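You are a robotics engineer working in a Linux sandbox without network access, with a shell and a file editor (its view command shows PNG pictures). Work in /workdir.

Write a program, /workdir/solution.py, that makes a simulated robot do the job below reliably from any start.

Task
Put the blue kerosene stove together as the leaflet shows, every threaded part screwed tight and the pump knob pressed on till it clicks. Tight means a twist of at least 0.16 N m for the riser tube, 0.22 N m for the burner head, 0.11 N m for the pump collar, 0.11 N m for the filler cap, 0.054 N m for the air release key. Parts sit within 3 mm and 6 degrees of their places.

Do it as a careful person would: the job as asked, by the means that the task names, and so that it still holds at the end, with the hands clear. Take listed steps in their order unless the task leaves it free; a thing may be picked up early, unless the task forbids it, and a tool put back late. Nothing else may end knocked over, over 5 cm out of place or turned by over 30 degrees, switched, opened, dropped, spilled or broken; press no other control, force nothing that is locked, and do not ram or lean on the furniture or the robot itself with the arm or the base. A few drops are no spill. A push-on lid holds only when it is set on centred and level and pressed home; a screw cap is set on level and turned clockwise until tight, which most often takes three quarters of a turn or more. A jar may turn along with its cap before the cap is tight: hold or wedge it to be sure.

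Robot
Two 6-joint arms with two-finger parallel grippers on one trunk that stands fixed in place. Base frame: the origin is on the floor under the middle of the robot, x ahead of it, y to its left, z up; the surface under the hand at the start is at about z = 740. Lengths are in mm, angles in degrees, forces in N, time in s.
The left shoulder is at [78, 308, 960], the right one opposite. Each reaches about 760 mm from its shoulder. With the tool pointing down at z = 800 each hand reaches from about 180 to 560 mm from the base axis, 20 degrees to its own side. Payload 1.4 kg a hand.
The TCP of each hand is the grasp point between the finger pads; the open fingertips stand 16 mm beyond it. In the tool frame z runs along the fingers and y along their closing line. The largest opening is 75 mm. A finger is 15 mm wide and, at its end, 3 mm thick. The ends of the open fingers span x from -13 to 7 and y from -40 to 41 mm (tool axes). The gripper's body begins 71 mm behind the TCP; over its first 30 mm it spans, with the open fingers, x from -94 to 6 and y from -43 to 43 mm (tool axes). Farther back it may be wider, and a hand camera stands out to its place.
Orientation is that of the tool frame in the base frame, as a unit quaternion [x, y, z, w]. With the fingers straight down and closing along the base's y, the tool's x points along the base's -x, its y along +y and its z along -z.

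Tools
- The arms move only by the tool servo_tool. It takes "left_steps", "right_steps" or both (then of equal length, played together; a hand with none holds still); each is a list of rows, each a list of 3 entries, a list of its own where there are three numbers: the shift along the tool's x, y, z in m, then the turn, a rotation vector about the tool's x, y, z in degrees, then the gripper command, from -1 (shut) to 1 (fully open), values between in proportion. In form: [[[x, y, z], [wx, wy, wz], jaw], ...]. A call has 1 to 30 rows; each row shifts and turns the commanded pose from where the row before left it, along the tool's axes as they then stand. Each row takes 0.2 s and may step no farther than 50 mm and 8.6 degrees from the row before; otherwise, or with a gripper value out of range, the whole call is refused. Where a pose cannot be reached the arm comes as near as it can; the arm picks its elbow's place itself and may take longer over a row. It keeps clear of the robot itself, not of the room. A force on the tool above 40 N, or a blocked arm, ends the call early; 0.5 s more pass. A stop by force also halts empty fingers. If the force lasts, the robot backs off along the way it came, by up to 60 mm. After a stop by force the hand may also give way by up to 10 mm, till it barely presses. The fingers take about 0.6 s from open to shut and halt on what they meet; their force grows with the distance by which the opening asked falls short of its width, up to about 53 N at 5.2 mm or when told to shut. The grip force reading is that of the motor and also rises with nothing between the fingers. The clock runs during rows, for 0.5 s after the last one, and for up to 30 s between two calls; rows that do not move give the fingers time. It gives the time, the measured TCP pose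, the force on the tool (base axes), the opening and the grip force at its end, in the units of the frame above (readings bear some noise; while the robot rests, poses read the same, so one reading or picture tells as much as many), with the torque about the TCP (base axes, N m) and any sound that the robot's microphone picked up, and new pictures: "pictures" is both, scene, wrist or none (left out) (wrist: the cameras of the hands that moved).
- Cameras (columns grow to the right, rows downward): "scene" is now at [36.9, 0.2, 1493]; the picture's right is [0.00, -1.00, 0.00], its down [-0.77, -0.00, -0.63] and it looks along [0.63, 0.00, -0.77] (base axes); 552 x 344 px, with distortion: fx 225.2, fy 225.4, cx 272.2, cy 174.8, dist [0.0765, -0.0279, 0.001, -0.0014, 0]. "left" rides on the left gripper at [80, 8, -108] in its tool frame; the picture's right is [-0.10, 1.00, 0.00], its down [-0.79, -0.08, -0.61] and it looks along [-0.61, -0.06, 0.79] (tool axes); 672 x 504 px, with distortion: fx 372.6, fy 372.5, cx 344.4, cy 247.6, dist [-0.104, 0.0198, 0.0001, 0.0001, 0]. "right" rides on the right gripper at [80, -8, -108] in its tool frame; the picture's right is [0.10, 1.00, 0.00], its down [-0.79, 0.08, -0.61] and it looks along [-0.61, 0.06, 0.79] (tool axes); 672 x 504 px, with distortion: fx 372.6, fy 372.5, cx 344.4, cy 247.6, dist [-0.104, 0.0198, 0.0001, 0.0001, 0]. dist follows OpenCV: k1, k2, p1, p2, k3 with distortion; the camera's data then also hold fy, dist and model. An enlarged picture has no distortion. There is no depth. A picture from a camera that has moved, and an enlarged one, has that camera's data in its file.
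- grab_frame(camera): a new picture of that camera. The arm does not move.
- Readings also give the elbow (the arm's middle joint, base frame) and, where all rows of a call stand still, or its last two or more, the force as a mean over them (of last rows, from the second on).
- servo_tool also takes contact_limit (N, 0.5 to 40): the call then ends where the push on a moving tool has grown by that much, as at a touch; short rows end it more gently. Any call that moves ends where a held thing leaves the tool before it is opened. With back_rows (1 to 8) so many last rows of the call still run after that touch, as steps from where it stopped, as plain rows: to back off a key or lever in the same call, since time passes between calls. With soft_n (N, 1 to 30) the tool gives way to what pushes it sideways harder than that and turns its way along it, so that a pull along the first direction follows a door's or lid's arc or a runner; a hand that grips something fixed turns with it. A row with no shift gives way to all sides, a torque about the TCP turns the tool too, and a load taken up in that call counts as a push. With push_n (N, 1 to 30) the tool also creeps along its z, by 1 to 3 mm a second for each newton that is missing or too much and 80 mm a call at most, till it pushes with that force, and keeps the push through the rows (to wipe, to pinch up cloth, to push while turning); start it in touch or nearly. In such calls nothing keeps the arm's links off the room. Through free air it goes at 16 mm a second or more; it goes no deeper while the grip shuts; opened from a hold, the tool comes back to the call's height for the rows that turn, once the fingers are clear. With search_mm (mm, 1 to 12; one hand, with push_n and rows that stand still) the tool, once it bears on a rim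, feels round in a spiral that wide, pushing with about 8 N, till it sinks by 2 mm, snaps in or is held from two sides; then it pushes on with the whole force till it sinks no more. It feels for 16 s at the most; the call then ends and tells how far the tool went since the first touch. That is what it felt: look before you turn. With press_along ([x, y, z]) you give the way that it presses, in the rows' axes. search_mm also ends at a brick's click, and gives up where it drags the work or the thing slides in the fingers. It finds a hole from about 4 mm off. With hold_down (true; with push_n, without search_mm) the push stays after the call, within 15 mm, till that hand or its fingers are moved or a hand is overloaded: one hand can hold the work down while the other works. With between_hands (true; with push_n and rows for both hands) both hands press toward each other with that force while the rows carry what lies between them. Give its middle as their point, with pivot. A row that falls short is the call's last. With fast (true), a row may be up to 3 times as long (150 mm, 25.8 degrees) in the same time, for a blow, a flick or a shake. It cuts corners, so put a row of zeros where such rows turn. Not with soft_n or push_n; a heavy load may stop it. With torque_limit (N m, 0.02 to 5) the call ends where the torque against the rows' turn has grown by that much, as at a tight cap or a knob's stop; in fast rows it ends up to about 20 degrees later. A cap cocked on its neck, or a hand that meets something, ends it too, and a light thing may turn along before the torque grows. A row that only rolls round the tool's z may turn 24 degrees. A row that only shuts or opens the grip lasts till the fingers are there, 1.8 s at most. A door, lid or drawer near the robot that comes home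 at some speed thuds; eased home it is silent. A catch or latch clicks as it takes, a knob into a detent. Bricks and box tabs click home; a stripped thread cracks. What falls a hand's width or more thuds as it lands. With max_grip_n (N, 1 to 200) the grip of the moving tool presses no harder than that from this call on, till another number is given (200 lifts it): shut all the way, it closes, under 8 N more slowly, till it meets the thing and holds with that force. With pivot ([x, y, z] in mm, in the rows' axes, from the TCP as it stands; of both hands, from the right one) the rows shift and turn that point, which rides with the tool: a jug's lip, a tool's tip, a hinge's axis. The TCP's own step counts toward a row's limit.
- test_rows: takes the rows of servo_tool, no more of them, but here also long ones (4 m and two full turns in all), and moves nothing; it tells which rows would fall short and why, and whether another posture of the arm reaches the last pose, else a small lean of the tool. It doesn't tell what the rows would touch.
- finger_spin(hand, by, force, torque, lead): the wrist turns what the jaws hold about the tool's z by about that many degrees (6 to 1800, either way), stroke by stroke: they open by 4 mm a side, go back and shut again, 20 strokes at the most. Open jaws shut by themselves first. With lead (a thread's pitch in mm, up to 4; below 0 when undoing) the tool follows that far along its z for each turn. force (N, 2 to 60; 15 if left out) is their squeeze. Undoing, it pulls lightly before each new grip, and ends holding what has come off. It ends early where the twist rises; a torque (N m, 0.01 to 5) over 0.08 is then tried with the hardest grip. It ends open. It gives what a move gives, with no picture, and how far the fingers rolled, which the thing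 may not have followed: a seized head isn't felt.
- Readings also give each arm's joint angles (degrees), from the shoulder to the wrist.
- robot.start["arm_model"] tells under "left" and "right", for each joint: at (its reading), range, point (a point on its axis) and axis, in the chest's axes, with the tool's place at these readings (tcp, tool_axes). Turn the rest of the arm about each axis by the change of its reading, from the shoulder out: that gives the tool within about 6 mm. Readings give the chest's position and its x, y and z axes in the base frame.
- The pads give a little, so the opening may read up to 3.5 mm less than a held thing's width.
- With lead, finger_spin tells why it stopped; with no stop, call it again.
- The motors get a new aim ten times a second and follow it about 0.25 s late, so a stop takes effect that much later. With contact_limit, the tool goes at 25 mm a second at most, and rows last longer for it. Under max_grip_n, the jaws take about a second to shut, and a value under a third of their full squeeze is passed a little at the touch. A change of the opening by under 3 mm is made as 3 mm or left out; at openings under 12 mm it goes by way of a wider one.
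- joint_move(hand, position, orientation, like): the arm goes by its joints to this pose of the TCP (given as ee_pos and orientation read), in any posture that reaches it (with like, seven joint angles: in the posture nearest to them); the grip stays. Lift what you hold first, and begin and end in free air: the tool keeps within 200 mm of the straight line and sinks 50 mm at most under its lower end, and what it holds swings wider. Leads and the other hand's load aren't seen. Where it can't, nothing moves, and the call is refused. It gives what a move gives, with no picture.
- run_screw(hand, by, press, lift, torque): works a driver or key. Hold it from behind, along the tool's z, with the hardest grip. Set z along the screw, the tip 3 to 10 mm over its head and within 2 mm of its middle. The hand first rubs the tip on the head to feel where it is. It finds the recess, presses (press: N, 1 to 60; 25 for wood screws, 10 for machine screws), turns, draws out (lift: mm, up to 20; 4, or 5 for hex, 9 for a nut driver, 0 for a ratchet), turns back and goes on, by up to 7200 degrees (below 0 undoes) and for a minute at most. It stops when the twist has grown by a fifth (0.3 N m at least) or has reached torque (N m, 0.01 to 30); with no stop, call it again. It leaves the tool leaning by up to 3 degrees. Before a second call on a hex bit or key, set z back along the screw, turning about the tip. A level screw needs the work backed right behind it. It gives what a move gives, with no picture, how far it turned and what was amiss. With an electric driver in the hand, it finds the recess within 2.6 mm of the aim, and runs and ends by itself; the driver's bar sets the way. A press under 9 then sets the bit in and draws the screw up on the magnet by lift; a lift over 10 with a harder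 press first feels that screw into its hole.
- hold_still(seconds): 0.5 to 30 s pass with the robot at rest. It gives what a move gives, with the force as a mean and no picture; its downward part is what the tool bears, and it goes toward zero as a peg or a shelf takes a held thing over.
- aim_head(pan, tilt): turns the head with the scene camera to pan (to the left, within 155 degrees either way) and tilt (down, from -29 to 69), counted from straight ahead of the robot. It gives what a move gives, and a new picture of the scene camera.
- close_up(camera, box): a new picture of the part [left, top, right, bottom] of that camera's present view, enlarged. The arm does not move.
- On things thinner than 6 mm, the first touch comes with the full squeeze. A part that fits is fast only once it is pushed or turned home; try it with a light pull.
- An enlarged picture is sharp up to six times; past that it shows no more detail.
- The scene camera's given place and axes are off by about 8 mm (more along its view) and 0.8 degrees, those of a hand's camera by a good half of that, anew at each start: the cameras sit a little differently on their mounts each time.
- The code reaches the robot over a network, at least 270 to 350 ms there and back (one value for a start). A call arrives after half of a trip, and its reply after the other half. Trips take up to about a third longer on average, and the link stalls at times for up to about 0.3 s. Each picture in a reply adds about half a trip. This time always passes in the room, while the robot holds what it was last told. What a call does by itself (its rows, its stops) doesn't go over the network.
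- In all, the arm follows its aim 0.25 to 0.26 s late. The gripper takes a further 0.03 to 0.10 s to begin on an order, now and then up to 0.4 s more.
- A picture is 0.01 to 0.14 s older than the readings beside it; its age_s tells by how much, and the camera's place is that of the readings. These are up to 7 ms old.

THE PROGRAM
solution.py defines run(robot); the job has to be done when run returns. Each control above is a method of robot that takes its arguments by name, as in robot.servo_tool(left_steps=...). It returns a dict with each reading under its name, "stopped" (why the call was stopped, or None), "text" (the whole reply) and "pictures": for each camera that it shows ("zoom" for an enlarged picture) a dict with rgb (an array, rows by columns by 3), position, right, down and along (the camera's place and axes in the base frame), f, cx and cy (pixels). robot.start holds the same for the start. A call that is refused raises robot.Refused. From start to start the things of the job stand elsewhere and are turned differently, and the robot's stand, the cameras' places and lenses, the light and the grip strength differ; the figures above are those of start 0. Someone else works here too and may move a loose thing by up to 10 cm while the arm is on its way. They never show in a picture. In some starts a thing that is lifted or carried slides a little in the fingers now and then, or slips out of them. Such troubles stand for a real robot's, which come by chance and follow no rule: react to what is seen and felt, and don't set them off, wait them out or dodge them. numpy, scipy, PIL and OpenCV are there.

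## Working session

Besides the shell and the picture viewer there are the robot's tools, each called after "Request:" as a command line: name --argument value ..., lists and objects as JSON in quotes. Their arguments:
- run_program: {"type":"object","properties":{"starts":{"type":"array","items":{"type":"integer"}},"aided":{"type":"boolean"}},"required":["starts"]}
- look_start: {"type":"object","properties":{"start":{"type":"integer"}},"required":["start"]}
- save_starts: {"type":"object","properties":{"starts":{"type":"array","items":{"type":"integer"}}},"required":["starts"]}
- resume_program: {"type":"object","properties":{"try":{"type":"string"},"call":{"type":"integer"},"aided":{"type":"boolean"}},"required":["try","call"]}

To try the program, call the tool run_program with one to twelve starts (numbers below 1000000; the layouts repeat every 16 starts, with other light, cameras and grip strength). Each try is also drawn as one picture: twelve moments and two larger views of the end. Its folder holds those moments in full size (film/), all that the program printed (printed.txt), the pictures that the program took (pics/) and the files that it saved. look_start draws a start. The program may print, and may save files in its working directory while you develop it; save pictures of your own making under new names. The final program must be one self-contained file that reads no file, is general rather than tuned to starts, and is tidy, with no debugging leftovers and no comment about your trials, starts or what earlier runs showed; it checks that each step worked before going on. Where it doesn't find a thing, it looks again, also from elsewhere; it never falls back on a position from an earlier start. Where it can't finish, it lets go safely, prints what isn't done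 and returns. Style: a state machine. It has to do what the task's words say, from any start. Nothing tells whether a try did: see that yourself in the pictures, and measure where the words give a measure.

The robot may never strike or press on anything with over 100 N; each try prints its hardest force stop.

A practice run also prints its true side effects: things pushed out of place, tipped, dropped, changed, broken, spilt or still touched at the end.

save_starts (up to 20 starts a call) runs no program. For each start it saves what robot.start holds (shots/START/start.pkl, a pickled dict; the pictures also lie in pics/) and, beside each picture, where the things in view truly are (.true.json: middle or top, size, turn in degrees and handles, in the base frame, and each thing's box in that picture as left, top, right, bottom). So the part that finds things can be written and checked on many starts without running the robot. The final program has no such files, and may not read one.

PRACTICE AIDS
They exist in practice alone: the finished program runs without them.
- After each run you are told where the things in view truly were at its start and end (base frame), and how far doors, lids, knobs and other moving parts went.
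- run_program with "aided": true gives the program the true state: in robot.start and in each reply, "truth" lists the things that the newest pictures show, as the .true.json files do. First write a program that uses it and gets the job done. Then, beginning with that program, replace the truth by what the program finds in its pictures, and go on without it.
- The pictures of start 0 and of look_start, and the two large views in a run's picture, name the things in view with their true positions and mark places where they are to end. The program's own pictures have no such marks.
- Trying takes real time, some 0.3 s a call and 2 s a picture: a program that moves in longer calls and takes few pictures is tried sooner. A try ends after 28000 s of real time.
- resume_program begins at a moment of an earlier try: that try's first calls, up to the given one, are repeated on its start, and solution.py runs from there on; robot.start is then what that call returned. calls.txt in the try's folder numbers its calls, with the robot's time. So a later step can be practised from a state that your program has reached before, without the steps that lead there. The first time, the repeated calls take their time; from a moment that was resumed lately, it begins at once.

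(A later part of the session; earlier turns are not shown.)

```bash
cd /workdir; cat src/j_skills.py src/h_hand.py
```

```text
from i_plans import *


# ---------------------------------------------------------------------------
# Taking, putting down and hauling
# ---------------------------------------------------------------------------

def sight_rack(bench, view):
    return bench.sight(bench.rack, [view], 6) or bench.find_rack([view]) and bench.sight(bench.rack, [view])


def sight_before_grasp(grasp):
    """Go before the part and look at it; False if it is so unlike what was thought that the grasp must be chosen anew."""
    hand, part, planned = grasp.hand, grasp.thing, grasp.tool
    bench, kind = hand.bench, part.kind
    hand.travel(grasp.before(grasp.back), grasp.jaw)
    view = hand.look()
    if part.carrier is bench.rack:
        found = sight_rack(bench, view)
    else:
        bench.tell_apart(view, part)
        found = part in bench.refresh(view, part)
        if found and part.kind.period and part.kind.upright in (RING, KEY, PLUNGER):
            align(view, part, bench.bodies([part]))
        found = found and bench.sight(part, [view])
    if not found:
        if part.carrier is None:
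            part.lose()
        raise Trouble(f'the {part.kind.name} is not where it was')
    change = twist_between(planned, grasp.tool)
    DEV.say('before', hand.side, part.kind.name, grasp.pitch, hand.joints[5], change)  # dev
    return part.kind is kind and norm(change[:3]) < 20 and norm(change[3:]) < 15 and hand.reaches(grasp.tool)


def has_hold(hand, width):
    return max(width - 4.5, 2) < hand.width < width + 2.5


def check_hold(hand, width):
    if not has_hold(hand, width):
        raise Trouble(f'the fingers stand at {hand.width} mm instead of {width}')


def take(grasp, error=np.eye(4), lift=True):
    """Close in on a part and grip it; error carries the grasp from where it is believed to where it is tried."""
    hand, part, goal = grasp.hand, grasp.thing, error @ grasp.tool
    rise = grasp.lifted[:3, 3] - grasp.tool[:3, 3]
    hand.follow(hand.line(goal @ pose((14 - grasp.back) * UP), 8))
    sunk = TABLE - apply(goal, hand.outline(grasp.jaw)[:, :3])[:, 2].min()
    hand.place_at(shifted(goal, (sunk + 4.5) * (sunk > -2) * UP), PINCH, 2.0, 10)
    if sunk > -2:
        hand.press(hand.line(shifted(goal, max(sunk - 0.5, 0) * UP), 2.5), 0)
    hand.shut()
    DEV.say('shut', hand.width, hand.miss(goal, PINCH), DEV.truth(part.kind.name, apply(inverse(hand.bench.tank.frame), part.place)[:2]))  # dev
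    if not has_hold(hand, grasp.width):
        part.doubt()
        raise Trouble(f'the fingers have missed the {part.kind.name}')
    slip = twist_between(pose(PINCH), inverse(hand.frame) @ goal @ pose(PINCH)) * vec(1, 0, 1, 0, 1, 0)
    part.kind, part.local, part.carrier, part.fallen = part.kind.upright, nudged(grasp.grip, slip, PINCH), hand, False
    if lift:
        hand.go(shifted(hand.frame, rise), step=12)
        check_hold(hand, grasp.width)
        DEV.hook('taken', grasp)  # dev


def withdraw(hand, distance=50.0):
    """Back away from what stands between the open fingers."""
    ways = (shifted(hand.frame, distance * UP), hand.frame @ pose(-distance * UP))
    hand.go(next((tool for tool in ways if hand.reaches(tool)), ways[-1]), step=14)


def lower_onto(hand, frame):
    """Bring the held part to this pose on the table, and press it down lightly."""
    above, near, below = (shifted(frame, height * UP) @ inverse(hand.held.local) for height in (35, 8, -2))
    hand.travel(above)
    hand.press(hand.line(near, 12) + hand.line(below, 4, start=near), 1.0)


def put_down(grasp, frame):
    hand, part = grasp.hand, grasp.thing
    lower_onto(hand, frame)
    part.lay(part.frame)
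    hand.let_go(grasp.width + 20)
    withdraw(hand, grasp.back - 5)
    DEV.say('put', part.kind.name, round(lean_of(frame)), part.place, DEV.truth(part.kind.name, apply(inverse(hand.bench.tank.frame), part.place)[:2]))  # dev


def set_aside(grasp):
    """Put a held part down wherever there is room; it is to be looked at again."""
    for spot in free_spots(grasp.hand, grasp.thing)[:60:3]:
        for goal in landings(grasp, spot, grasp.rest)[:1]:
            put_down(grasp, goal)
            grasp.thing.fallen = True
            return
    raise Trouble(f'there is no room for the {grasp.thing.kind.name}')


def stand_up(grasp, frame, grips):
    """Stand a long part on the table, and swing the hand up over it while the fingers hold it only loosely."""
    hand, part = grasp.hand, grasp.thing
    lower_onto(hand, frame)
    hand.shut(max_grip_n=4)
    hand.bear([hand.joints_for(frame @ inverse(grip)) for grip in grips], -1.5 * UP, PINCH)
    hand.shut(max_grip_n=200)
    check_hold(hand, grasp.width)
    part.local = shifted(grips[-1], (inverse(hand.frame) @ frame - grips[-1])[2, 3] * UP)
    grasp.grip, grasp.rest = part.local, np.eye(4)
    DEV.say('stood', twist_between(grips[-1], inverse(hand.frame) @ frame), DEV.truth(part.kind.name, apply(inverse(hand.bench.tank.frame), part.place)[:2]))  # dev
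    hand.go(shifted(hand.frame, 25 * UP), step=12)


def rake(hand, stroke):
    hand.travel(stroke[0], 0)
    hand.go(stroke[1], step=6)
    hand.follow(hand.line(stroke[-1], 6, start=stroke[1]))
    hand.go(shifted(hand.frame, 40 * UP), 30)


def play_together(orders_of, jaw=None):
    counts = np.max([hand.row_counts(orders) for hand, orders in orders_of.items()], 0)
    return play_rows({hand: hand.rows(orders, jaw, counts) for hand, orders in orders_of.items()})


def grip_tank(bench, haul):
    list(haul.grips)[1].park()
    for hand, local in haul.grips.items():
        hand.travel(bench.tank.frame @ local @ pose(-45 * UP), 45)
        tank = hand.locate_tank([hand.look()])
        if norm(bench.tank.place - haul.at(0)[:3, 3]) > 15:
            raise Trouble('the tank is not where it was')
        hand.place_at(tank @ local, PINCH, 2.5, 12)
    play_together({hand: [hand.order] * 2 for hand in haul.grips}, 0)
    DEV.say('tank grips', [hand.width for hand in haul.grips])  # dev
    for hand, width in zip(haul.grips, (16.7, 22)):
        check_hold(hand, width)


def drag_tank(bench, haul):
    """Slide the tank along its way with both hands, each pulling as hard as it must to keep up.

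    The right hand, high up on the drum, lifts as it pulls, so that the tank does not tip.
    """
    grips = {hand: inverse(haul.at(0)) @ hand.frame for hand in haul.grips}
    forces = {hand: vec(0, 0, 1 if hand.sign > 0 else 5) for hand in grips}

    def tool(hand, part):
        return shifted(haul.tool(hand, grips[hand], part), 2 * UP)
    done = 0.0
    for step in range(24):
        misses = {hand: hand.miss(tool(hand, done), PINCH) for hand in grips}
        worst = max(norm(miss) for miss in misses.values())
        if min(hand.width for hand in grips) < 8 or done == 1 and (worst < 8 or step > 16):
            break
        ahead = min(1, done + np.clip(60 - 2 * worst, 0, min(48, 12 + 12 * step)) / haul.length)
        orders = {}
        for hand, force in forces.items():
            force += 0.7 * hand.force_for(misses[hand])
            force[:2] *= min(1, (8 if hand.sign > 0 else 12) / (norm(force[:2]) + 1e-9))
            force[2] = np.clip(force[2], -2 if hand.sign > 0 else 0.8 * norm(force[:2]), 14)
            path = [hand.joints_for(tool(hand, part)) for part in np.linspace(done, ahead, 5)[1:]]
            orders[hand] = [joints + hand.sag + hand.load_for(joints, force) for joints in path]
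        going = play_together(orders)
        DEV.say('drag', float(ahead), list(forces.values()), list(misses.values()), DEV.truth('tank'))  # dev
        if not going:
            break
        done = ahead
    play_together({hand: np.linspace(hand.order, hand.joints_for(shifted(hand.frame, -2 * UP)) + hand.sag, 5)[1:]
                   for hand in grips})
    held = [hand.frame @ inverse(haul.tool(hand, grip, done)) @ haul.at(done) for hand, grip in grips.items() if hand.width > 8]
    bench.tank.loosen(10, 4, held[0] if held else None)


def release_tank(left, right):
    play_together({hand: [hand.joints + hand.sag] * 3 for hand in (left, right)}, 50)
    withdraw(left, 60)
    left.park()
    withdraw(right, 60)
from g_bench import *


# ---------------------------------------------------------------------------
# An arm with its gripper and camera
# ---------------------------------------------------------------------------

ARM_ERRORS = {'offsets': ([0] * 6, [1, 1, 1, 2.5, 2.5, 2.5]),
              'backlash': ([0.19, 0.02, 0.02, 0.1, 0.15, 0.08], [0.05] * 6),
              'droop': ([0] * 6, [0.01, 0.5, 0.5, 0.5, 0.5, 0.5]),
              'tool': ([0] * 6, [4, 4, 4, 1.5, 1.5, 1.5]),
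              'base': ([0] * 6, [4, 4, 3, 0.4, 0.4, 0.7])}
CLEAR_SIGHT = unit(vec(-0.3, -0.02, 1))
OPEN = 75.0
PINCH = vec(-1, 0, 8)
WRIST_MOTORS, MOTOR_RADIUS = np.array([(0, 0, 0), (0, 0, -WRIST), (58, 0, -WRIST)]), 30.0
SLIDES = [vec(x, 0, z) for x, z in ((0, 0), (2, -8), (0, -4), (2, 6), (6, 0), (-6, 0))]


class Hand(Drive):
    """Poses here are where the tool truly is, as far as the belief tells."""

    def __init__(self, robot, side, bench):
        self.bench, self.belief = bench, bench.belief
        super().__init__(robot, side)
        self.unknowns = self.belief.add(*(np.ravel(column) for column in zip(*ARM_ERRORS.values())))
        self.lens = View(robot.start['pictures'][side])
        self.mount = inverse(read_pose(robot.start, side)) @ self.lens.told
        self.fingers = np.eye(4)
        self.parking = joints_for(self.base, pose((250, self.sign * 470, 985), tool_axes(self.sign * 40, 10)))

    @property
    def held(self):
        return next(iter(self.bench.load_of(self)), None)

    def send(self, rows, **options):
        width, going = self.width, super().send(rows, **options)
        if self.held and self.width < width - 3:
            raise Trouble(f'the {self.held.kind.name} has slipped in the fingers')
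        return going

    def model(self, joints, play):
        """The pose of the camera's bracket at this posture, as a function of the unknowns."""
        middle = apply(tool_at(self.base, joints), vec(-44, 0, -100))
        levers = joint_twists(self.base, joints, middle)[0][:, 2] / 300

        def bracket(values):
            offsets, backlash, droop, slant, footing = values[self.unknowns].reshape(5, 6)
            frame = tool_at(self.base, joints + offsets - backlash * play + droop * levers)
            return nudged(frame @ nudged(np.eye(4), slant), footing, self.base)
        return bracket

    def tool_for(self, joints, play=0):
        return self.model(joints, play)(self.belief.values) @ self.fingers

    @property
    def frame(self):
        return self.tool_for(self.joints, self.play)

    def joints_for(self, tool, play=0):
        """The joint readings at which the tool truly has this pose, or comes nearest to it."""
        joints = joints_for(self.base, tool, stretch=True)
        for _ in range(3):
            wanted = tool_at(self.base, joints) @ inverse(self.tool_for(joints, play)) @ tool
            joints = joints_for(self.base, wanted, stretch=True)
        return joints

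    def reaches(self, tool, slack=0.0):
        return (joint_slack(joints_for(self.base, tool, stretch=True)) > -12
                and joint_slack(self.joints_for(tool)) > slack)

    def outline(self, width, kind=None, grip=None):
        """Points (x, y, z, radius) of the gripper and of what it holds, in the tool's frame."""
        points = hull_points(round(width))
        points = np.c_[points, np.zeros(len(points))]
        if kind:
            load = np.vstack([kind.posts, np.c_[kind.corners, np.full(len(kind.corners), 0.01)]])
            points = np.vstack([points, np.c_[apply(grip, load[:, :3]), load[:, 3]]])
        return points

    def gap(self, tool, outline, posts):
        """The least distance to the posts and the table; fingertips and held parts may come down to the table."""
        points = np.c_[apply(tool, outline[:, :3]), outline[:, 3]]
        allowance = np.where((outline[:, 2] > -20) | (outline[:, 3] > 0), 15, 0)
        motors = apply(link_frames(self.base, joints_for(self.base, tool, stretch=True))[3], WRIST_MOTORS)
        wrist = np.c_[motors - MOTOR_RADIUS * UP, np.full(len(motors), MOTOR_RADIUS)]
        return min(gap_between(np.vstack([points, wrist]), posts), (points[:, 2] + allowance).min() - TABLE)

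    def line(self, goal, step=20.0, turning=6.0, start=None):
        start = self.frame if start is None else start
        twist = twist_between(start, goal)
        count = int(max(norm(twist[:3]) / step, norm(twist[3:]) / turning)) + 1
        return [self.joints_for(nudged(start, twist * part)) for part in np.arange(1, count + 1) / count]

    def raised(self, joints, height):
        """Joints with the tool lifted to height, tipped outward as far as the reach makes that necessary."""
        tool = tool_at(self.base, joints)
        tool[2, 3] = max(height, tool[2, 3])
        for tip in range(0, 50, 4):
            lifted = joints_for(self.base, nudged(tool, np.r_[0, 0, 0, tip * toward(joints[0] - 90)]))
            if joint_slack(lifted) > -1:
                return lifted
        return joints - vec(0, 12, 0, 0, 0, 0)

    def route(self, start, end, width):
        """A path of joints that keeps clear of the things on the table."""
        held = self.held
        outline = self.outline(self.width, held.kind, held.local) if held else self.outline(width)
        posts = self.bench.posts([held])
        ends = [self.tool_for(joints) for joints in (start, end)]
        gaps = [self.gap(tool, outline, posts) for tool in ends]
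        best, widest = None, -1e9
        for lift in (None, 0, 30, 60, 100, 150, 210):
            stops = [start, end]
            if lift is not None:
                height = max(tool[2, 3] for tool in ends) + lift
                stops[1:1] = [self.raised(joints, height) for joints in stops]
            path = [joints for pair in zip(stops, stops[1:]) for joints in self.between(*pair)]
            least = 1e9
            for joints in path:
                tool = self.tool_for(joints)
                wanted = min([28] + [gap + 0.25 * norm(tool[:3, 3] - near[:3, 3]) for gap, near in zip(gaps, ends)])
                least = min(least, self.gap(tool, outline, posts) - wanted + 1)
            if least > widest:
                best, widest = path, least
            if least >= 0:
                break
        DEV.say('tight route', round(widest)) if widest < 0 else None  # dev
        return best

    def between(self, start, end):
        """Joints on the way from start to end, a row apart."""
        tools = [tool_at(self.base, joints) for joints in np.linspace(start, end, 5)]
        steps = [twist_between(*pair) for pair in zip(tools, tools[1:])]
        count = 4 * max(max(norm(step[:3]) / 48, norm(step[3:]) / 13) for step in steps)
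        return list(np.linspace(start, end, int(count + 0.97) + 1)[1:])

    def travel(self, goal, jaw=None):
        """Go to a pose, or to joints, through free air."""
        end = self.joints_for(goal) if goal.ndim == 2 else goal
        path = self.route(self.joints, end, max(self.jaw, jaw or 0))
        self.follow(path + [end], jaw, fast=True)

    def go(self, goal, jaw=None, step=20.0):
        self.follow(self.line(goal, step), jaw)

    def park(self):
        if abs(self.joints - self.parking).max() > 8:
            self.travel(self.parking)

    def exact_joints(self, goal):
        """Joints for a pose near by, allowing for the play that the move there takes up."""
        change = self.joints_for(goal, self.play) - self.joints
        return self.joints_for(goal, np.clip(self.play + change / 0.15, -1, 1))

    def fine_joints(self, point, target):
        """Joints that bring a point of the tool to target by the shoulder and the wrist alone."""
        used = SHOULDER_ONLY + WRIST_ONLY > 0
        joints, play = self.joints.copy(), np.where(used, 1.0, self.play)
        for _ in range(3):
            shifts = joint_twists(self.base, joints, apply(tool_at(self.base, joints), point))[0]
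            joints[used] += np.degrees(np.linalg.solve(shifts[used].T, target - apply(self.tool_for(joints, play), point)))
        return joints

    def miss(self, goal, point):
        """How far a point that rides with the tool is from where the goal would have it."""
        return apply(goal, point) - apply(self.frame, point)

    def place_at(self, goal, point, tolerance, step=8.0):
        """Go straight to a pose near by, and correct till a point of the tool is within tolerance sideways."""
        self.follow(self.line(goal, step)[:-1] + [self.exact_joints(goal)])
        misses = [self.miss(goal, point)]  # dev
        for _ in range(4):
            miss = self.miss(goal, point)
            if norm(miss * (1, 1, 0.5)) < tolerance or norm(self.reply[self.side + '_wrist_force']) > 20:
                break
            self.creep(self.exact_joints(goal))
            misses.append(self.miss(goal, point))  # dev
        DEV.say('place_at', misses)  # dev

    def shut(self, **options):
        self.send(self.rows([self.order] * 2, 0), **options)

    def let_go(self, jaw):
        """Open, with the motors' push taken off first."""
        self.send(self.rows([self.joints + self.sag]) + self.rows([self.order] * 2, min(jaw, OPEN)))

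    def seeing(self, point, distance, pitch, roll, lean=0.0):
        """A tool pose from which point shows clear of the fingers."""
        axes = tool_axes(heading(point - self.base), pitch) @ turn([lean, 0, 0]) @ turn([0, 0, roll])
        return pose(point - axes @ (self.mount[:3, 3] + distance * CLEAR_SIGHT), axes)

    def visit(self, point, distance, roll=0.0, lean=0.0, pitch=0):
        """Go where the camera shows point, as upright as the reach allows; False if there is no such place."""
        outline, posts = self.outline(OPEN), self.bench.posts()
        for pitch in (*range(pitch, 56, 5), *range(pitch - 5, -31, -5)):
            tool = self.seeing(point, distance, pitch, roll, lean)
            if self.reaches(tool, 2) and self.gap(tool, outline, posts) > 35:
                self.travel(tool, OPEN)
                return True
        return False

    def look(self, at=None, magnify=1.0):
        bracket = self.model(self.joints, self.play)
        self.lens.frame = bracket(self.belief.values) @ self.mount
        if at is None:
            view = View(self.robot.grab_frame(camera=self.side)['pictures'][self.side])
        else:
            view = zoomed(self.robot, self.side, self.lens, at, magnify)
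        view.place, view.unknowns = lambda values: bracket(values) @ self.mount, self.unknowns
        view.frame, view.tool = self.lens.frame, self.frame
        view.gripper = [(gripper_shapes(self.width), view.tool)]
        DEV.view(view, self.bench, self)  # dev
        return view

    def find_fingers(self, view):
        """Measure where the fingers stand before the camera."""
        view.gripper = [(gripper_shapes(self.width)[4:], view.tool)]
        fit = fit_body([view], finger_shapes(self.width), view.tool, [5, 5, 5, 0.01, 0.01, 0.01], 12, TABLE, self.bench.bodies())
        DEV.say(self.side, 'fingers', (inverse(view.tool) @ fit.frame)[:3, 3], round(fit.support, 2))  # dev
        if fit.support > 0.6:
            self.fingers = self.fingers @ inverse(view.tool) @ fit.frame
        return fit.support > 0.6

    def inspect(self, views, expected):
        """Measure how the held part lies in the fingers; it may have slid or tipped."""
        part, view = self.held, views[0]
        axes = block_diag(view.tool[:3, :3], view.tool[:3, :3])
        others = self.bench.bodies([part])
        starts = [(slide, (2, 0.7, 2, 0.6, 0.8, 1.5), 6) for slide in SLIDES]
        starts.insert(1, (SLIDES[0], (5, 1, 5, 1, 7, 2), 14 if part.kind.large else 7))
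        fits = []
        for slide, spread, reach in starts:
            fits.append(fit_body(views, part.kind.shapes, view.tool @ shifted(expected, slide),
                                 axes @ np.diag(np.square(spread)) @ axes.T, reach, TABLE, others, apply(view.tool, PINCH)))
            DEV.say('in hand', twist_between(expected, inverse(view.tool) @ fits[-1].frame), fits[-1].support, fits[-1].clarity, fits[-1].count)  # dev
            if fits[-1].support > 0.9:
                break
        best = max(fits, key=lambda fit: fit.clarity + 0.03 * (fit is fits[0])
                   - 0.004 * norm(twist_between(view.tool @ expected, fit.frame)))
        if best.support > 0.45:
            part.local = inverse(view.tool) @ best.frame
        return best.support > 0.45

    def locate_tank(self, views):
        """The tank's pose as these views show it, which near by is truer than the belief's."""
        fit = self.bench.sight_tank(views)
        if not fit:
            raise Trouble('the tank is not in sight')
        return self.frame @ inverse(views[0].tool) @ fit.frame
```

```bash
cd /workdir; cat src/i_plans.py src/g_bench.py
```

```text
from h_hand import *


# ---------------------------------------------------------------------------
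# Choosing grasps, free spots and the tank's way
# ---------------------------------------------------------------------------

PITCHES = (0, 10, 20, 28, 35, 42, 47, 51)
TURNING_PITCHES = range(-36, 49, 12)
HOVER, EASY_REACH, FAR_REACH = 18.0, 455.0, 560.0
NO_POSTS = np.zeros((0, 4))


class Grasp:
    """A way to hold a thing: local is the tool's pose in the thing's frame, grip the upright part's in the tool's."""

    def __init__(self, hand, thing, hold, width, pitch, room=26):
        self.hand, self.thing, self.width, self.pitch = hand, thing, width, pitch
        self.local, self.rest = hold @ pose(rotation=tool_axes(0, pitch)) @ pose(-PINCH), thing.kind.rest
        self.grip = inverse(self.local) @ self.rest
        self.carrier, self.origin = thing.carrier, thing.local
        self.jaw = min(width + room, OPEN)
        self.back = 38.0 if thing.kind is LEG else max(50.0, thing.kind.height - hold[2, 3] + 32)

    @property
    def tool(self):
        return self.thing.frame @ self.local

    def before(self, distance):
        return self.tool @ pose(-distance * UP)

    @property
    def lifted(self):
        return shifted(self.tool, (37 if self.carrier.kind is RACK else 42) * UP) if self.carrier else self.before(self.back)


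def grasps(hand, thing, pitches=PITCHES, without=None):
    """The ways in which the hand can take the thing from where it rests, the most natural first.

    A leg shows best, and swings least, when it is held across its arm.
    """
    posts, found = hand.bench.posts([thing, without]), []
    posts = posts[posts[:, 2] > thing.place[2] + 0.5]
    for (hold, width), pitch in product(thing.kind.holds, pitches):
        for room in (26, 12):
            grasp = Grasp(hand, thing, hold, width, pitch, room)
            stops = (grasp.tool, grasp.before(grasp.back / 2), grasp.before(grasp.back), grasp.lifted)
            if not all(hand.reaches(tool, 1) for tool in stops):
                break
            gap = min(hand.gap(tool, hand.outline(grasp.jaw), posts) for tool in stops)
            if gap > 3:
                cost = abs(pitch) + 0.15 * abs(hand.joints_for(grasp.tool)[5]) + 3 * (max(14 - gap, 0) + 26 - room)
                found.append((cost + 60 * (thing.kind is LEG and width < 10), grasp))
                break
    return [grasp for _, grasp in sorted(found, key=lambda pair: pair[0])]


def nearest_first(hands, point):
    return sorted(hands, key=lambda hand: norm(point - hand.base))


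class Seat:
    """A part's place in the tank's frame.

    The part meets its mate entry above there and is free of everything at clear; from drop it falls home by itself.
    It goes in best when tipped by tip, set down short by run_up with the force landing, and shoved with about push.
    A peg goes into its mate, others go over theirs.
    A threaded part takes about turns degrees, with a squeeze at which the fingers slip once it is tight.
    """

    def __init__(self, kind, local, entry, tip, run_up, peg=False, turns=0, squeeze=0.0, clear=0.0, drop=4.5,
                 landing=2.5, push=2.5):
        self.kind, self.local, self.entry, self.tip, self.run_up, self.peg = kind, local, entry, tip, run_up, peg
        self.turns, self.squeeze, self.threaded = turns, squeeze, turns > 0
        self.clear, self.drop, self.landing, self.push = max(clear, entry), drop, landing, push
        self.yaws = (0,) if kind is LEG else range(0, 360, 90 if kind is RING else 15)
        self.pitches = (0,) if self.threaded else PITCHES if kind in (LEG, RING, PLUNGER) else PITCHES[:2]


def placings(hand, frame, yaws, grip, width, heights, without, slack=1):
    """Poses of a held part at frame, turned by one of yaws, that the hand can bring it to from heights above."""
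    posts, outline, found = hand.bench.posts(without), hand.outline(width + 10), []
    for yaw in yaws:
        goal = frame @ flat_pose((0, 0, 0), yaw)
        tools = [shifted(goal, height * UP) @ inverse(grip) for height in heights]
        if all(hand.reaches(tool, slack) for tool in tools):
            gap = hand.gap(tools[0], outline, posts)
            if gap > -1:
                found.append((goal, hand.joints_for(tools[0])[5], gap))
    return found


def stroke_range(options):
    """Of the placings of a threaded part, the longest run of neighbouring rolls."""
    runs = []
    for option in sorted((option for option in options if option[2] > 4), key=lambda option: option[1]):
        if not runs or option[1] - runs[-1][-1][1] > 24:
            runs.append([])
        runs[-1].append(option)
    return max(runs, key=len, default=[])


def seatings(hand, part, seat, grip, width, slack=1):
    """Poses in which the hand can bring a part to its seat with slack degrees left in its joints, the best first."""
    frame = hand.bench.tank.frame @ seat.local
    options = placings(hand, frame, seat.yaws, grip, width, (0 if seat.threaded else 4, seat.entry - 3), [part], slack)
    across = np.cross(UP, toward(heading(hand.base - frame[:3, 3])))

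    def hovers(goal):
        tools = [nudged(goal, np.r_[0, 0, seat.clear + HOVER, tip * across]) @ inverse(grip) for tip in (0, seat.tip)]
        return any(hand.reaches(tool, slack) for tool in tools)
    if seat.threaded:
        run = [goal for goal, _, _ in stroke_range(options)]
        return run if len(run) > max(part.kind.period, 75) / 15 and hovers(run[len(run) // 2]) else []
    options.sort(key=lambda option: 0.1 * abs(option[1]) - min(option[2], 12))
    return [goal for goal, _, gap in options if hovers(goal) and (gap > 4 + min(slack, 2) or seat.kind is not LEG)]


def is_firm(grasp):
    """The key can be carried by the ends of its wing, but not turned so."""
    return grasp.thing.kind is not KEY or grasp.width < 10


def is_handy(hand, part, without=None):
    """Whether the part stands upright where the hand can take it firmly from straight above."""
    return not part.kind.angle and any(map(is_firm, grasps(hand, part, (0,), without)))


def grasp_for_seat(hands, part, seat, slacks=(4, 1)):
    """A grasp in which a hand can take an upright part straight to its seat, or None."""
    for hand in nearest_first(hands, part.place) if part.kind is seat.kind else ():
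        ways, useless = list(filter(is_firm, grasps(hand, part, seat.pitches))), set()
        for slack, grasp in product(slacks, ways):
            sort = (slack, grasp.pitch, round(yaw_of(grasp.local)) if part.kind is LEG else 0)
            if sort not in useless and seatings(hand, part, seat, grasp.grip, grasp.width, slack):
                return grasp
            useless.add(sort)


def free_spots(taker, part, keep_off=NO_POSTS, reach=EASY_REACH):
    """Places on the table where the taker could pick the part up, the best first."""
    posts, found = np.vstack([taker.bench.posts([part]), keep_off]), []
    size = part.kind.reach if part.kind.angle else part.kind.radius
    right, left = taker.bench.sides
    for x, y in product(range(245, 600, 15), range(-600, 600, 15)):
        spot = vec(x, y, TABLE)
        distance = norm((spot - taker.base)[:2])
        if 250 < distance < reach and x - size > 225 and right + 50 < y - size and y + size < left - 50:
            gap = gap_between(np.r_[spot, size][None], posts)
            if gap > 30:
                found.append((0.1 * norm(spot - part.place) - min(gap, 75) + 0.5 * max(distance - EASY_REACH, 0), spot))
    return [spot for _, spot in sorted(found, key=lambda pair: pair[0])]


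def landings(grasp, spot, attitude):
    """The poses in which the part can be set down at a spot, in this attitude but at any yaw; the best first.

    A part that lies is best laid across the arm's way, where the hand can lean toward either of its ends.
    """
    hand, outward = grasp.hand, unit((spot - grasp.hand.base) * (1, 1, 0))
    options = placings(hand, pose(spot), range(0, 360, 20), grasp.grip @ inverse(attitude), grasp.width + 10, (0, 40),
                       [grasp.thing])
    axis = attitude[:3, 2] / max(norm(attitude[:2, 2]), 0.25)
    options.sort(key=lambda option: abs(option[1]) + 300 * (outward @ option[0][:3, :3] @ axis) ** 2)
    return [goal @ attitude for goal, _, gap in options if gap > 6]


def turnings(hand, part, without=None):
    """The grasps of a toppled part, each with an attitude from which it falls into a more upright way of resting."""
    kind, options = part.kind, []
    halfway = [way.angle for way in kind.upright.ways if 0 < way.angle < kind.angle]
    steady = 17 if halfway and kind.angle > 120 else max(17, kind.angle - 73)
    for grasp in grasps(hand, part, TURNING_PITCHES, without) if kind.angle and kind.upright not in LONG_KINDS else ():
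        for pitch in range(-48, 61, 6):
            attitude = kind.upright.grounded(tool_axes(0, pitch) @ grasp.grip[:3, :3])
            tool = shifted(attitude, TABLE * UP) @ inverse(grasp.grip)
            lean = lean_of(attitude)
            costs = [lean] * (lean < steady) + [angle + abs(lean - angle) for angle in halfway if abs(lean - angle) < 10]
            if costs and hand.gap(tool, hand.outline(OPEN), NO_POSTS) > 7:
                options.append((min(costs) + 0.1 * (abs(grasp.pitch) + abs(pitch)), grasp, attitude))
    return options


def turning_plan(hands, part, keep_off):
    """A grasp and a pose on the table that bring a toppled part nearer to standing upright, or None."""
    options = sorted((option for hand in hands for option in turnings(hand, part)), key=lambda option: option[0])
    spots = {hand: free_spots(hand, part, keep_off)[:40:5] for hand in hands if options}
    for _, grasp, attitude in options[:12]:
        for spot in spots[grasp.hand]:
            for goal in landings(grasp, spot, attitude)[:1]:
                return grasp, goal


def relays(hands, part, spots):
    """Grasps, each with a pose on the table, that bring the part as it rests to one of the spots."""
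    for hand, pitch in product(nearest_first(hands, part.place), PITCHES):
        within = [spot for spot in spots if 240 + 3 * pitch < norm((spot - hand.base)[:2]) < 465 + 4.2 * pitch]
        for spot, grasp in product(within[:24:3], grasps(hand, part, (pitch,))[:2] if within else ()):
            for goal in landings(grasp, spot, grasp.rest)[:2 if part.kind.angle else 1]:
                yield grasp, goal


def relay_plan(hands, part, taker, keep_off):
    """A relay after which the taker can pick the part up from above or turn it over; failing that, a step on the way."""
    tried = []
    for grasp, goal in islice(relays(hands, part, free_spots(taker, part, keep_off)), 16 if part.kind.angle else None):
        landed = Thing(part.kind, goal @ inverse(part.kind.rest))
        if turnings(taker, landed, part) if part.kind.angle else is_handy(taker, landed, part):
            return grasp, goal
        tried.append((grasp, goal))
    if tried and part.kind.angle:
        return tried[0]
    for grasp, goal in relays(hands, part, [] if grasps(taker, part) else free_spots(taker, part, keep_off, FAR_REACH)):
        if grasps(taker, Thing(part.kind, goal @ inverse(part.kind.rest)), without=part):
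            return grasp, goal


def swing(grasp, pitch):
    """The grips that a long part, taken where it lay, goes through as the hand swings round it to this pitch."""
    angle = pitch - heading(-grasp.grip[[2, 0], 2])
    turned = nudged(grasp.grip, vec(0, 0, 0, 0, angle, 0), PINCH)
    slide = PINCH - apply(turned, grasp.thing.kind.upright.holds[-1][0][:3, 3])
    return [nudged(grasp.grip, part * np.r_[slide, 0, angle, 0], PINCH) for part in np.linspace(0, 1, int(abs(angle) / 5) + 2)]


def raising_plan(hands, part, seat):
    """For a long part that lies: a grasp, a pose to stand it in, and the swing to a grip fit for its seat; or None."""
    for hand in nearest_first(hands, part.place) if part.kind.angle and seat.kind in LONG_KINDS else ():
        spots = free_spots(hand, Thing(seat.kind, part.frame))[:120:6]
        by_head = [grasp for grasp in grasps(hand, part, TURNING_PITCHES) if apply(inverse(grasp.grip), PINCH)[2] > 80]
        for grasp, pitch in product(by_head, PITCHES):
            grips = swing(grasp, pitch)
            for spot in spots if seatings(hand, part, seat, grips[-1], grasp.width) else ():
                for goal in landings(grasp, spot, np.eye(4)):
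                    if all(hand.reaches(goal @ inverse(grip), 2) for grip in grips):
                        return grasp, goal, grips


def rake_plan(hand, part):
    """Tool poses for a stroke of the shut fingers that draws a far part nearer, from behind it or on its top; or None."""
    outward, depth = unit((part.place - hand.base) * (1, 1, 0)), min(10, part.kind.height - 4)
    posts, outline = hand.bench.posts([part]), hand.outline(0)
    for beyond, pitch, roll in product(np.arange(part.kind.radius + 12, -5, -2), (40, 50, 56, 62, 66, 69), (0, 90, -90)):
        tip = part.place + beyond * outward + (part.kind.height - depth) * UP
        hook = pose(tip, tool_axes(heading(outward), pitch, roll)) @ pose(-15.5 * UP)
        stroke = [shifted(hook, -back * outward + height * UP) for back, height in ((0, depth + 20), (0, 0), (45, 0), (90, 0))]
        if all(hand.reaches(tool) and hand.gap(tool, outline, posts) > -4 for tool in stroke):
            return stroke


WORK_PLACES = [(322, 40, -90), (324, 28, -90), (324, 50, -90), (326, 38, -98), (332, 16, -96), (347, 18, -80)]
BASE_POSTS = TANK.posts[:4]


def drawback(place, hand, seat):
    """What speaks against a work place: that the hand could not bring a leg to this seat there, or only just."""
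    bench, tank, cost = hand.bench, hand.bench.tank, 8 * WORK_PLACES.index(place)
    bench.tank = Thing(TANK, standing(place))
    for slack, penalty in ((5, 100), (1, 200)):
        cost += penalty * (not any(grasp_for_seat([hand], part, seat, [slack]) for part in bench.load_of(bench.rack)))
    bench.tank = tank
    return cost


class Haul:
    """A way for the tank to a work place, bowed to the side by bow."""

    def __init__(self, start, place, bow):
        self.start, self.place, self.bow = start @ pose(TANK.middle), place, bow
        self.twist = twist_between(self.start, standing(place) @ pose(TANK.middle))
        self.length = norm(self.twist[:3]) + abs(bow) + 2 * abs(self.twist[5])
        self.frames = [self.at(part) for part in np.linspace(0, 1, 9)]
        self.swept = np.vstack([np.c_[apply(frame, BASE_POSTS[:, :3]), BASE_POSTS[:, 3]] for frame in self.frames])
        self.grips, self.righting = {}, {}

    def at(self, part):
        aside = vec(0, self.bow * math.sin(math.pi * part), 0)
        return shifted(nudged(self.start, self.twist * part), aside) @ pose(-TANK.middle)

    def gap_to(self, thing):
        return gap_between(np.c_[self.swept[:, :2], np.full(len(self.swept), TABLE), self.swept[:, 3]], thing.posts)

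    def choose_grip(self, hand, holds, pitches, posts, righting):
        """The most upright grip that the hand can keep all the way; righting, it ends upright."""
        outline = hand.outline(45)
        for pitch in pitches:
            for hold in holds:
                local = hold @ pose(rotation=tool_axes(0, pitch)) @ pose(-PINCH)
                self.grips[hand], self.righting[hand] = local, pitch * righting
                tools = [self.tool(hand, local, part) for part in np.linspace(0, 1, 9)]
                tools.append(tools[0] @ pose(-45 * UP))
                if all(hand.reaches(tool, 2) and hand.gap(tool, outline, posts) > 16 for tool in tools):
                    return True
        return False

    def tool(self, hand, grip, part):
        return self.at(part) @ grip @ nudged(np.eye(4), vec(0, 0, 0, 0, part * self.righting[hand], 0), PINCH)


def haul_plan(bench, left, right, drawbacks):
    """The way to a work place that disturbs the least, with the loose parts that stand in it, or None."""
    posts = np.vstack([TRUNK] + [thing.posts for thing in (bench.rack, *bench.load_of(bench.rack))])
    options = []
    for place, cost in drawbacks.items():
        for bow in (0, 18, 36, -18, -36, -70, -105):
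            haul = Haul(bench.tank.frame, place, bow)
            room = haul.gap_to(bench.rack)
            in_way = [part for part in bench.loose if haul.gap_to(part) < 20]
            if room > 12:
                options.append((cost + 30 * len(in_way) + 0.1 * abs(bow) + 3 * max(32 - room, 0), haul, in_way))
    natural = heading(apply(bench.tank.frame, BARREL) - right.base) - yaw_of(bench.tank.frame)
    barrel = [flat_pose(BARREL - 7 * UP, natural + yaw) for yaw in (0, -15, 15)]
    socket = [SOCKETS[1] @ flat_pose(-12 * UP, 270)]
    for _, haul, in_way in sorted(options, key=lambda option: option[0]):
        if (haul.choose_grip(left, socket, (0, 15, 25, 35, 45, 55), posts, True)
                and haul.choose_grip(right, barrel, (35, 45, 55), posts, False)):
            return haul, in_way
from f_belief import *


# ---------------------------------------------------------------------------
# The things on the table
# ---------------------------------------------------------------------------

FIRM_KINDS = (RISER, CUP, HEAD, FILLER_CAP, COLLAR)
HEAD_AIMS = ((0, 56), (-25, 50), (25, 50), (0, 66), (0, 42))
TRUNK = np.array([(0, y, 1500, 148) for y in (-50, 0, 50)], float)
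TILES = [vec(x, y, TABLE + 20) for y in (-290, 340) for x in (380, 650)]


class Trouble(Exception):
    """A step did not work out."""


def zoomed(robot, camera, lens, at, magnify):
    half = vec(lens.width, lens.height) / magnify / 2
    middle = np.clip(lens.project(at), half, vec(lens.width, lens.height) - half)
    box = [int(round(edge)) for edge in np.r_[middle - half, middle + half]]
    return View(robot.close_up(camera=camera, box=box)['pictures']['zoom'])


def table_sides(view):
    """How far the table's top reaches to the right and to the left, by its colour."""
    across = np.arange(-640, 641, 8)
    points = [[(x, y, TABLE) for x in range(380, 760, 12)] for y in across]
    bare = sample(view.likeness[WOOD], view.project(points)).mean(1) > 0.25
    return max(across[~bare & (across < -450)], default=-640), min(across[~bare & (across > 450)], default=640)


class Tank(Thing):
    """The tank's place (x, y, yaw) is among the unknowns of the belief."""

    def __init__(self, belief, frame):
        super().__init__(TANK, frame)
        self.belief = belief
        self.loosen(15, 4, frame)

    def loosen(self, shift, turning, frame=None):
        frame = self.frame if frame is None else frame
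        self.unknowns = self.belief.add([*frame[:2, 3], yaw_of(frame)], [shift, shift, turning])

    @property
    def frame(self):
        return standing(self.belief.values[self.unknowns])


class Bench:
    """The things on the table, as far as they are known."""

    def __init__(self, robot):
        self.robot, self.belief = robot, Belief()
        self.tank = self.rack = None
        self.parts = [Thing(kind, np.eye(4), known=False) for kind in LOOSE_KINDS]
        self.scene_error, self.sides = np.zeros(3), None

    @property
    def things(self):
        return [thing for thing in (self.tank, self.rack, *self.parts) if thing and thing.known]

    @property
    def loose(self):
        return [part for part in self.parts if part.known and part.carrier is None]

    @property
    def missing(self):
        return [part for part in self.parts if not part.known]

    def load_of(self, carrier):
        return [part for part in self.parts if part.carrier is carrier]

    def posts(self, without=()):
        return np.vstack([TRUNK] + [thing.posts for thing in self.things if thing not in without])

    def bodies(self, without=()):
        return [(thing.kind.shapes, thing.frame) for thing in self.things if thing not in without]

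    def overview(self, aim):
        view = View(self.robot.aim_head(pan=aim[0], tilt=aim[1])['pictures']['scene'])
        view.frame = shifted(view.told, -self.scene_error)
        DEV.view(view, self)  # dev
        return view

    def tile(self, wide, middle, across=720):
        magnify = wide.width * norm(middle - wide.eye) / (wide.focal[0] * across)
        view = zoomed(self.robot, 'scene', wide, middle, min(magnify, 6))
        view.frame = shifted(view.told, -self.scene_error)
        DEV.view(view, self)  # dev
        return view

    def find_tank(self, wide):
        for match in Search(wide, []).candidates([TANK])[:1]:
            view = self.tile(wide, match.middle, 520)
            fit = fit_body([view], TANK.shapes, match.frame, [10, 10, 0.1, 0.01, 0.01, 4], 18, TABLE)
            if match.quality > 0.3 and fit.support > 0.45:
                self.tank = Tank(self.belief, fit.frame)
        return bool(self.tank)

    def find_rack(self, views):
        """Look for the rack with what stands in it."""
        rack, load = self.rack, self.load_of(self.rack) if self.rack else []
        kind = loaded_rack([part.local for part in load if part.kind is LEG] if rack else RACK_LEGS)
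        searches = [Search(view, view.gripper + self.bodies([rack, *load, *self.loose])) for view in views]
        matches = ranked(match for search in searches for match in search.candidates([kind], rack and rack.place, 220))
        if not matches or matches[0].quality < GOOD_MATCH:
            return False
        if not rack:
            self.rack = Thing(RACK, matches[0].frame)
            self.parts += [Thing(LEG, local, self.rack) for local in RACK_LEGS] + [Thing(PLUNGER, RACK_PLUNGER, self.rack)]
        self.rack.set(matches[0].frame)
        return True

    def survey(self, aim, parts):
        """Search the whole table for these parts with the head's camera, and for the tank and the rack if need be."""
        wide = self.overview(aim)
        self.sides = self.sides or table_sides(wide)
        if self.tank or self.find_tank(wide):
            views = [self.tile(wide, middle) for middle in TILES]
            if not self.rack:
                self.find_rack(views)
            self.discover(views, parts)

    def discover(self, views, parts):
        """Search views from one place for these parts, wherever they may be."""
        searches = [Search(view, view.gripper + self.bodies(self.loose), any(part.fallen for part in parts)) for view in views]
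        self.adopt([(part, distinct(match for search in searches for match in search.candidates(part.ways)))
                    for part in parts], views[0].eye)

    def adopt(self, offers, eye):
        """Give the parts the best of the matches on offer; returns those that have got one."""
        others = [(part.middle, part.kind.radius) for part in self.loose if part not in dict(offers)]
        chosen = share_out(offers, eye, others)[1]
        DEV.say('adopt', [(p.kind.name[-6:], m[0].kind.angle if m else 0, round(float(m[0].quality), 2) if m else 0, round(norm(chosen[p].place - p.place)) if p in chosen else None) for p, m in offers])  # dev
        for part, match in chosen.items():
            part.set(match.frame, match.kind)
        return list(chosen)

    def realign(self, before):
        """Carry the head camera's findings along with the tank, which it had seen at before."""
        error = before[:3, 3] - self.tank.place
        self.scene_error += error
        for thing in (self.rack, *self.loose):
            thing.set(shifted(thing.frame, -error))

    def refresh(self, view, wanted=None):
        """Bring the places of the loose parts in a hand's view up to date; returns those that it shows."""
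        on_tank = bool(wanted) and (wanted.fallen or wanted.place[2] > TABLE + 1)
        search, offers = Search(view, view.gripper + self.bodies(self.loose), on_tank), []
        for part in self.loose:
            shows = search.shows(part) and norm(part.place - view.eye) < 480
            if shows or part is wanted:
                matches = [search.closest(part.kind, part.place, 22, yaw_of(part.frame))]
                if matches[0].quality < 0.75:
                    matches += [Match(match.kind, match.frame, match.quality - 0.05)
                                for match in search.candidates(part.ways, part.place)]
                offers.append((part, distinct(matches)))
        return self.adopt(offers, view.eye)

    def tell_apart(self, view, part):
        """The filler cap and the pump collar look alike from afar; swap the two if this is the other one."""
        twin = next((other for other in self.load_of(None) if {other.kind, part.kind} == {FILLER_CAP, COLLAR}), None)
        if twin:
            search = Search(view, view.gripper + self.bodies(self.loose), part.place[2] > TABLE + 1)
            collar, cap = (search.closest(kind, part.place, 8).quality for kind in (COLLAR, FILLER_CAP))
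            DEV.say('twins', part.kind.name, collar, cap)  # dev
            if collar < cap - 0.2 if part.kind is COLLAR else collar > cap - 0.03:
                part.kind, twin.kind = twin.kind, part.kind

    def recognise(self, view, part):
        """Tell from close by in which way a part that has fallen rests."""
        search, others = Search(view, view.gripper + self.bodies(self.loose), True), self.bodies([part])
        matches = [search.closest(way, part.place, 0.6 * way.reach) for way in part.ways]
        if part.kind.upright is PLUNGER:
            align(view, matches[-1], others)
        else:
            matches += [search.closest(match.kind, match.place, 6, yaw_of(match.frame) + 180)
                        for match in matches if match.kind.period == 360]
        fits = {match: fit_body([view], match.kind.shapes, match.frame, [3, 3, 1, 2, 2, 5], 3, TABLE, others)
                for match in matches if match.quality > ranked(matches)[0].quality - 0.25}
        best = max(fits, key=lambda match: match.quality + 0.0012 * fits[match].evidence + 0.01 * (not match.kind.angle))
        DEV.say('recognise', part.kind.name, best.kind.angle, [(m.kind.angle, round(yaw_of(m.frame)), m.quality, f.clarity, round(f.evidence)) for m, f in fits.items()], DEV.truth(part.kind.name, apply(inverse(self.tank.frame), part.place)[:2]))  # dev
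        part.set(standing([*best.place[:2], yaw_of(fits[best].frame)], part.place[2]), best.kind)

    def sight(self, thing, views, shift=4.0, turning=5.0):
        """Fit a thing that stands still in views from one place, and learn from it about the arm."""
        view, middle, floor = views[0], pose(thing.kind.middle), thing.place[2]
        frozen, camera = view.frame, view.place
        load = [part for part in self.load_of(thing) if part.kind in ((LEG,) if thing is self.rack else FIRM_KINDS)]
        shapes = thing.kind.shapes + [Moved(shape, part.local) for part in load for shape in part.kind.shapes]
        unknowns = thing.unknowns if thing is self.tank else self.belief.add(
            [*thing.place[:2], yaw_of(thing.frame)], [50, 50, 20 if thing.kind.period else 0.01])

        def predict(values):
            return frozen @ inverse(camera(values)) @ standing(values[unknowns], floor) @ middle
        index = np.r_[view.unknowns, unknowns]
        guess = predict(self.belief.values)
        if thing is self.tank:
            doubt = self.belief.doubt(predict, index)
            reach = max(2.5 * math.sqrt(np.trace(doubt[:3, :3])), 5)
        else:
            doubt = self.belief.doubt(predict, view.unknowns)
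            doubt += np.diag(vec(shift, shift, 0, 0, 0, turning * bool(thing.kind.period)) ** 2)
            reach = 1.5 * shift
        others = self.bodies([thing, *load])
        fit = fit_body(views, shapes, guess @ inverse(middle), 4 * doubt, reach, TABLE, others, guess[:3, 3])
        if fit.support < 0.8 and thing in (self.tank, self.rack):
            bolder = fit_body(views, shapes, guess @ inverse(middle), 36 * doubt, 3 * reach, TABLE, others, guess[:3, 3])
            fit = bolder if bolder.support > fit.support + 0.1 else fit
        DEV.say('sight', thing.kind.name, round(reach, 1), twist_between(guess, fit.frame @ middle), round(fit.support, 2), fit.count)  # dev
        if fit.support > 0.5:
            self.belief.observe(predict, index, fit.frame @ middle, fit.information)
            if thing is not self.tank:
                thing.set(standing(self.belief.values[unknowns], floor))
            return fit

    def sight_tank(self, views):
        """Fit the tank, searching the first view for it if it is not where it was."""
        fit = self.sight(self.tank, views)
        if not fit:
            matches = Search(views[0], views[0].gripper).candidates([TANK], self.tank.place, 300)
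            if matches and matches[0].quality > 0.45:
                self.tank.loosen(10, 4, matches[0].frame)
                fit = self.sight(self.tank, views)
        return fit
```

```bash
cd /workdir; python3 tl.py '025_*' | cut -c1-600; cat ins.sh; cat tr.py
```

```text
508 129tank[318.9 37.2] put:risertub put:fillecap put:pumpkno | 223 riser t | 338 150MB tt | 515 inner t | 570 outer ttttttt | 741 151MB tttttt | 1088 filler t | 1194 157MB put:airrel ttttttt <snap> 1620 

509 put:risertub 147tank[316.2 41.5] put:fillecap put:airrel put:pumpkno | 236 riser t | 353 115MB tt | 529 inner t | 578 outer t | 634 115MB t | 692 123MB t | 755 131MB tttt | 870 127MB | 876 136MB | 930 filler t | 1039 138MB t STOP | 1197 150MB tttt <snap> 1454 

510 put:risertub put:outerbur put:innerbur 204tank[319.5 39.8] put:fillecap | 244 riser t | 366 115MB STOP 386[priming cup has slipped in fingers] tt | 581 inner t | 627 outer t | 676 115MB ttttt | 822 138MB t | 885 123MB tt | 971 131MB STOP STOP 1043[pot ring has slipped in fingers] 1117[nowhere in sight: pot ring] " 1262[nowhere in sight: pot ring] SKIP pot rin | 1267 filler t | 1374 135MB t | 1504 136MB tttt <snap> 1771 

511 put:risertub 160tank[313.2 39.6] put:outerbur put:fillecap put:pumpkno | 280 riser t | 394 115MB tt | 564 inner t | 608 outer tt | 688 115MB t | 745 138MB t | 806 127MB t | 968 filler 988[seat of filler cap is out of reach] put:fillecap t | 1108 139MB ttttt <snap> 1487 

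512 119tank[317.6 41.3] put:innerbur put:outerbur put:fillecap put:pumpkno | 235 riser t | 354 115MB tt | 535 inner t | 588 outer ttttttt 764[outer burner cap does not go in] put:outerbur tt | 852 115MB tt | 935 123MB t | 1001 146MB t | 1061 150MB STOP 1083[pot ring has slipped in fingers] 1158[have missed pot ring] | 1292 filler STOP 1317[filler cap has slipped in fingers] t | 1438 152MB ttttt <snap> 1821 

513 put:primicup put:risertub 102[inner burner cap is not where it w] put:innerbur 229tank[322.8 30.1] put:outerbur put:fillecap | 294 riser t | 419 146MB tt | 602 inner t | 649 outer t | 702 146MB ttttttt | 1091 filler t | 1198 137MB tttttttt 1560[pump plunger does not go in] tttt <snap> 1788 

514 put:risertub 151tank[318.9 43.9] put:outerbur put:fillecap put:airrel put:pumpcol | 269 riser t | 386 115MB tt | 562 inner t | 610 outer t | 659 115MB t | 721 123MB t | 783 115MB t | 838 146MB | 899 filler t | 1010 138MB tt put:pumpcol ttt <snap> 1414 

515 put:risertub 149tank[319.5 40.8] put:outerbur put:fillecap | 218 riser t | 337 128MB tt | 505 inner t | 552 outer t | 601 128MB t | 665 136MB t | 727 124MB t | 842 filler 866[seat of filler cap is out of reach] put:fillecap t | 985 132MB t | 1114 136MB tttt <snap> 1368 

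516 119tank[316.3 45.2] put:outerbur put:fillecap put:pumpcol | 214 riser t | 335 145MB tt | 514 inner t | 562 outer t | 611 145MB tttttt 850[leg is not on stove] 869[leg is not where it seemed to be] | 937 138MB t | 988 145MB | 1043 filler 1063[seat of filler cap is out of reach] put:fillecap t | 1182 138MB ttttt <snap> 1565 

517 put:primicup put:risertub put:outerbur 192tank[344.4 16.8] put:fillecap put:pumpcol put:pumpkno | 283 riser t | 407 115MB tt | 586 inner t | 646 outer t | 696 146MB STOP 718[leg has slipped in fingers] ttt | 865 135MB put:leg90 | 893 138MB t | 972 135MB | 1139 filler 1167[have missed filler cap] " t | 1309 138MB ttttttt | 1738 139MB t <snap> 1796 

518 put:primicup put:pumpcol put:risertub put:innerbur 220tank[322.4 35.9] put:outerbur put:fillecap put:pumpkno | 315 riser t | 434 115MB tt | 607 inner t | 650 outer t | 700 115MB t | 760 138MB t | 819 131MB t | 923 filler t | 1032 134MB 1037[air release key is not where it wa] | 1046 137MB ttttt <snap> 1407 

519 put:burnehea put:risertub 181tank[323.5 41.6] put:outerbur put:fillecap put:pumpkno | 275 riser t | 391 151MB tt | 556 inner t | 608 outer t | 653 152MB ttt 898[have missed pot ring] | 913 filler t | 1026 150MB ttttt <snap> 1411 

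#!/bin/bash
# ins.sh start t0 t1 [regex]
awk -v a=$2 -v b=$3 '{t=$1+0; if(t>=a&&t<=b) print}' /workdir/runs/${RUN:-022}_start$1/dev.txt | grep "${4:-landed\|shove\|lower\|stirred\|measured\|SETBACK\|in hand\|shut\|REPLY\|tip \|SITS}" | sed 's/ c[0-9]* / /; s/  */ /g; s/\.0 / /g; s/ \.00/ 0/g; s/-\.00/0/g' | cut -c1-${W:-130}
import re,sys,glob
import numpy as np
def nums(s): return [float(x) for x in re.findall(r'-?\d*\.?\d+',s)]
sys.path.insert(0,'/workdir/src')
from l_job import SEATS
SEATXYZ={}
for x in SEATS: SEATXYZ.setdefault(x.kind.name,[]).append(list(x.local[:3,3]))
def parse(pat):
    rows=[]
    for f in sorted(glob.glob(f'runs/{pat}/dev.txt')):
        st=f.split('start')[1].split('/')[0]; cur={}; name=otag=''; tag='real'; tip=None
        for l in open(f):
            m=re.match(r'(\d+)s c\d+ p\d+ +(.*)',l)
            if not m: continue
            t,s=int(m[1]),m[2]
            if s.startswith('TRIAL'): tag='T '+' '.join(s.split()[-3:]); cur=dict(t0=t)
            elif s.startswith('tip '): tip=s.split()[1:3]
            elif s.startswith('try '): tag='try'+s.split()[1]+' '+'/'.join(tip); rows.append(dict(cur,st=st,name=name,v=False,truth=[0]*6,seat=[0]*3,tag=otag+' slid',t=t)) if 'landed' in cur else None; cur=dict(t0=t); otag=tag
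            elif s.startswith('====='): name=' '.join(s.split()[1:-1])
            elif s.startswith('landed'): cur['landed']=nums(s)
            elif s.startswith('shove'): cur.setdefault('shoves',[]).append(nums(s))
            elif s.startswith('settled'): cur['settled']=nums(s)
            elif s.startswith('upright'): cur['last']=cur['upright']=nums(s)
            elif s.startswith('wobbled') and 'v' not in cur: cur['last']=nums(s); cur['wob']=1
            elif s.startswith('VERDICT'):
                mm=re.match(r'VERDICT (.*?) (True|False) (.*)',s); n=nums(mm[3])
                if len(n)<9:
                    E=cur.get('last',[])
                    if len(E)<11: cur={}; continue
                    n=E[5:11]+min((x for x in SEATXYZ[mm[1]]),key=lambda x:np.hypot(x[0]-E[5],x[1]-E[6]))
                cur.update(st=st,name=mm[1],v=mm[2]=='True',truth=n[:6],seat=n[6:9],tag=tag,t=t); rows.append(cur); cur={}
    return rows
if __name__=='__main__':
    rows=parse(sys.argv[1])
    names=sys.argv[2:] 
    for r in sorted(rows,key=lambda r:r['name']):
        if names and not any(n in r['name'] for n in names): continue
        T,S=r['truth'],r['seat']; L=r.get('landed'); E=r.get('last')
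        sh=r.get('shoves',[])
        print(r['name'][:6].ljust(6),r['st'],str(r['t']).rjust(4),r['tag'].ljust(16),'land %5.1f'%L[2] if L else '', 'sh',' '.join('%.0f'%s[1] for s in sh).ljust(11),'set %5.1f'%r['settled'][2] if 'settled' in r else ' '*9,'end %5.1f r%3.1f'%(E[2],np.hypot(*E[:2])) if E else '', 'w' if 'wob' in r else ' ','TRUE z%3.0f r%3.1f t%.0f'%(T[2]-S[2],np.hypot(T[0]-S[0],T[1]-S[1]),T[5]),'Y' if r['v'] else '-', r['t']-r.get('t0',r['t']))
```

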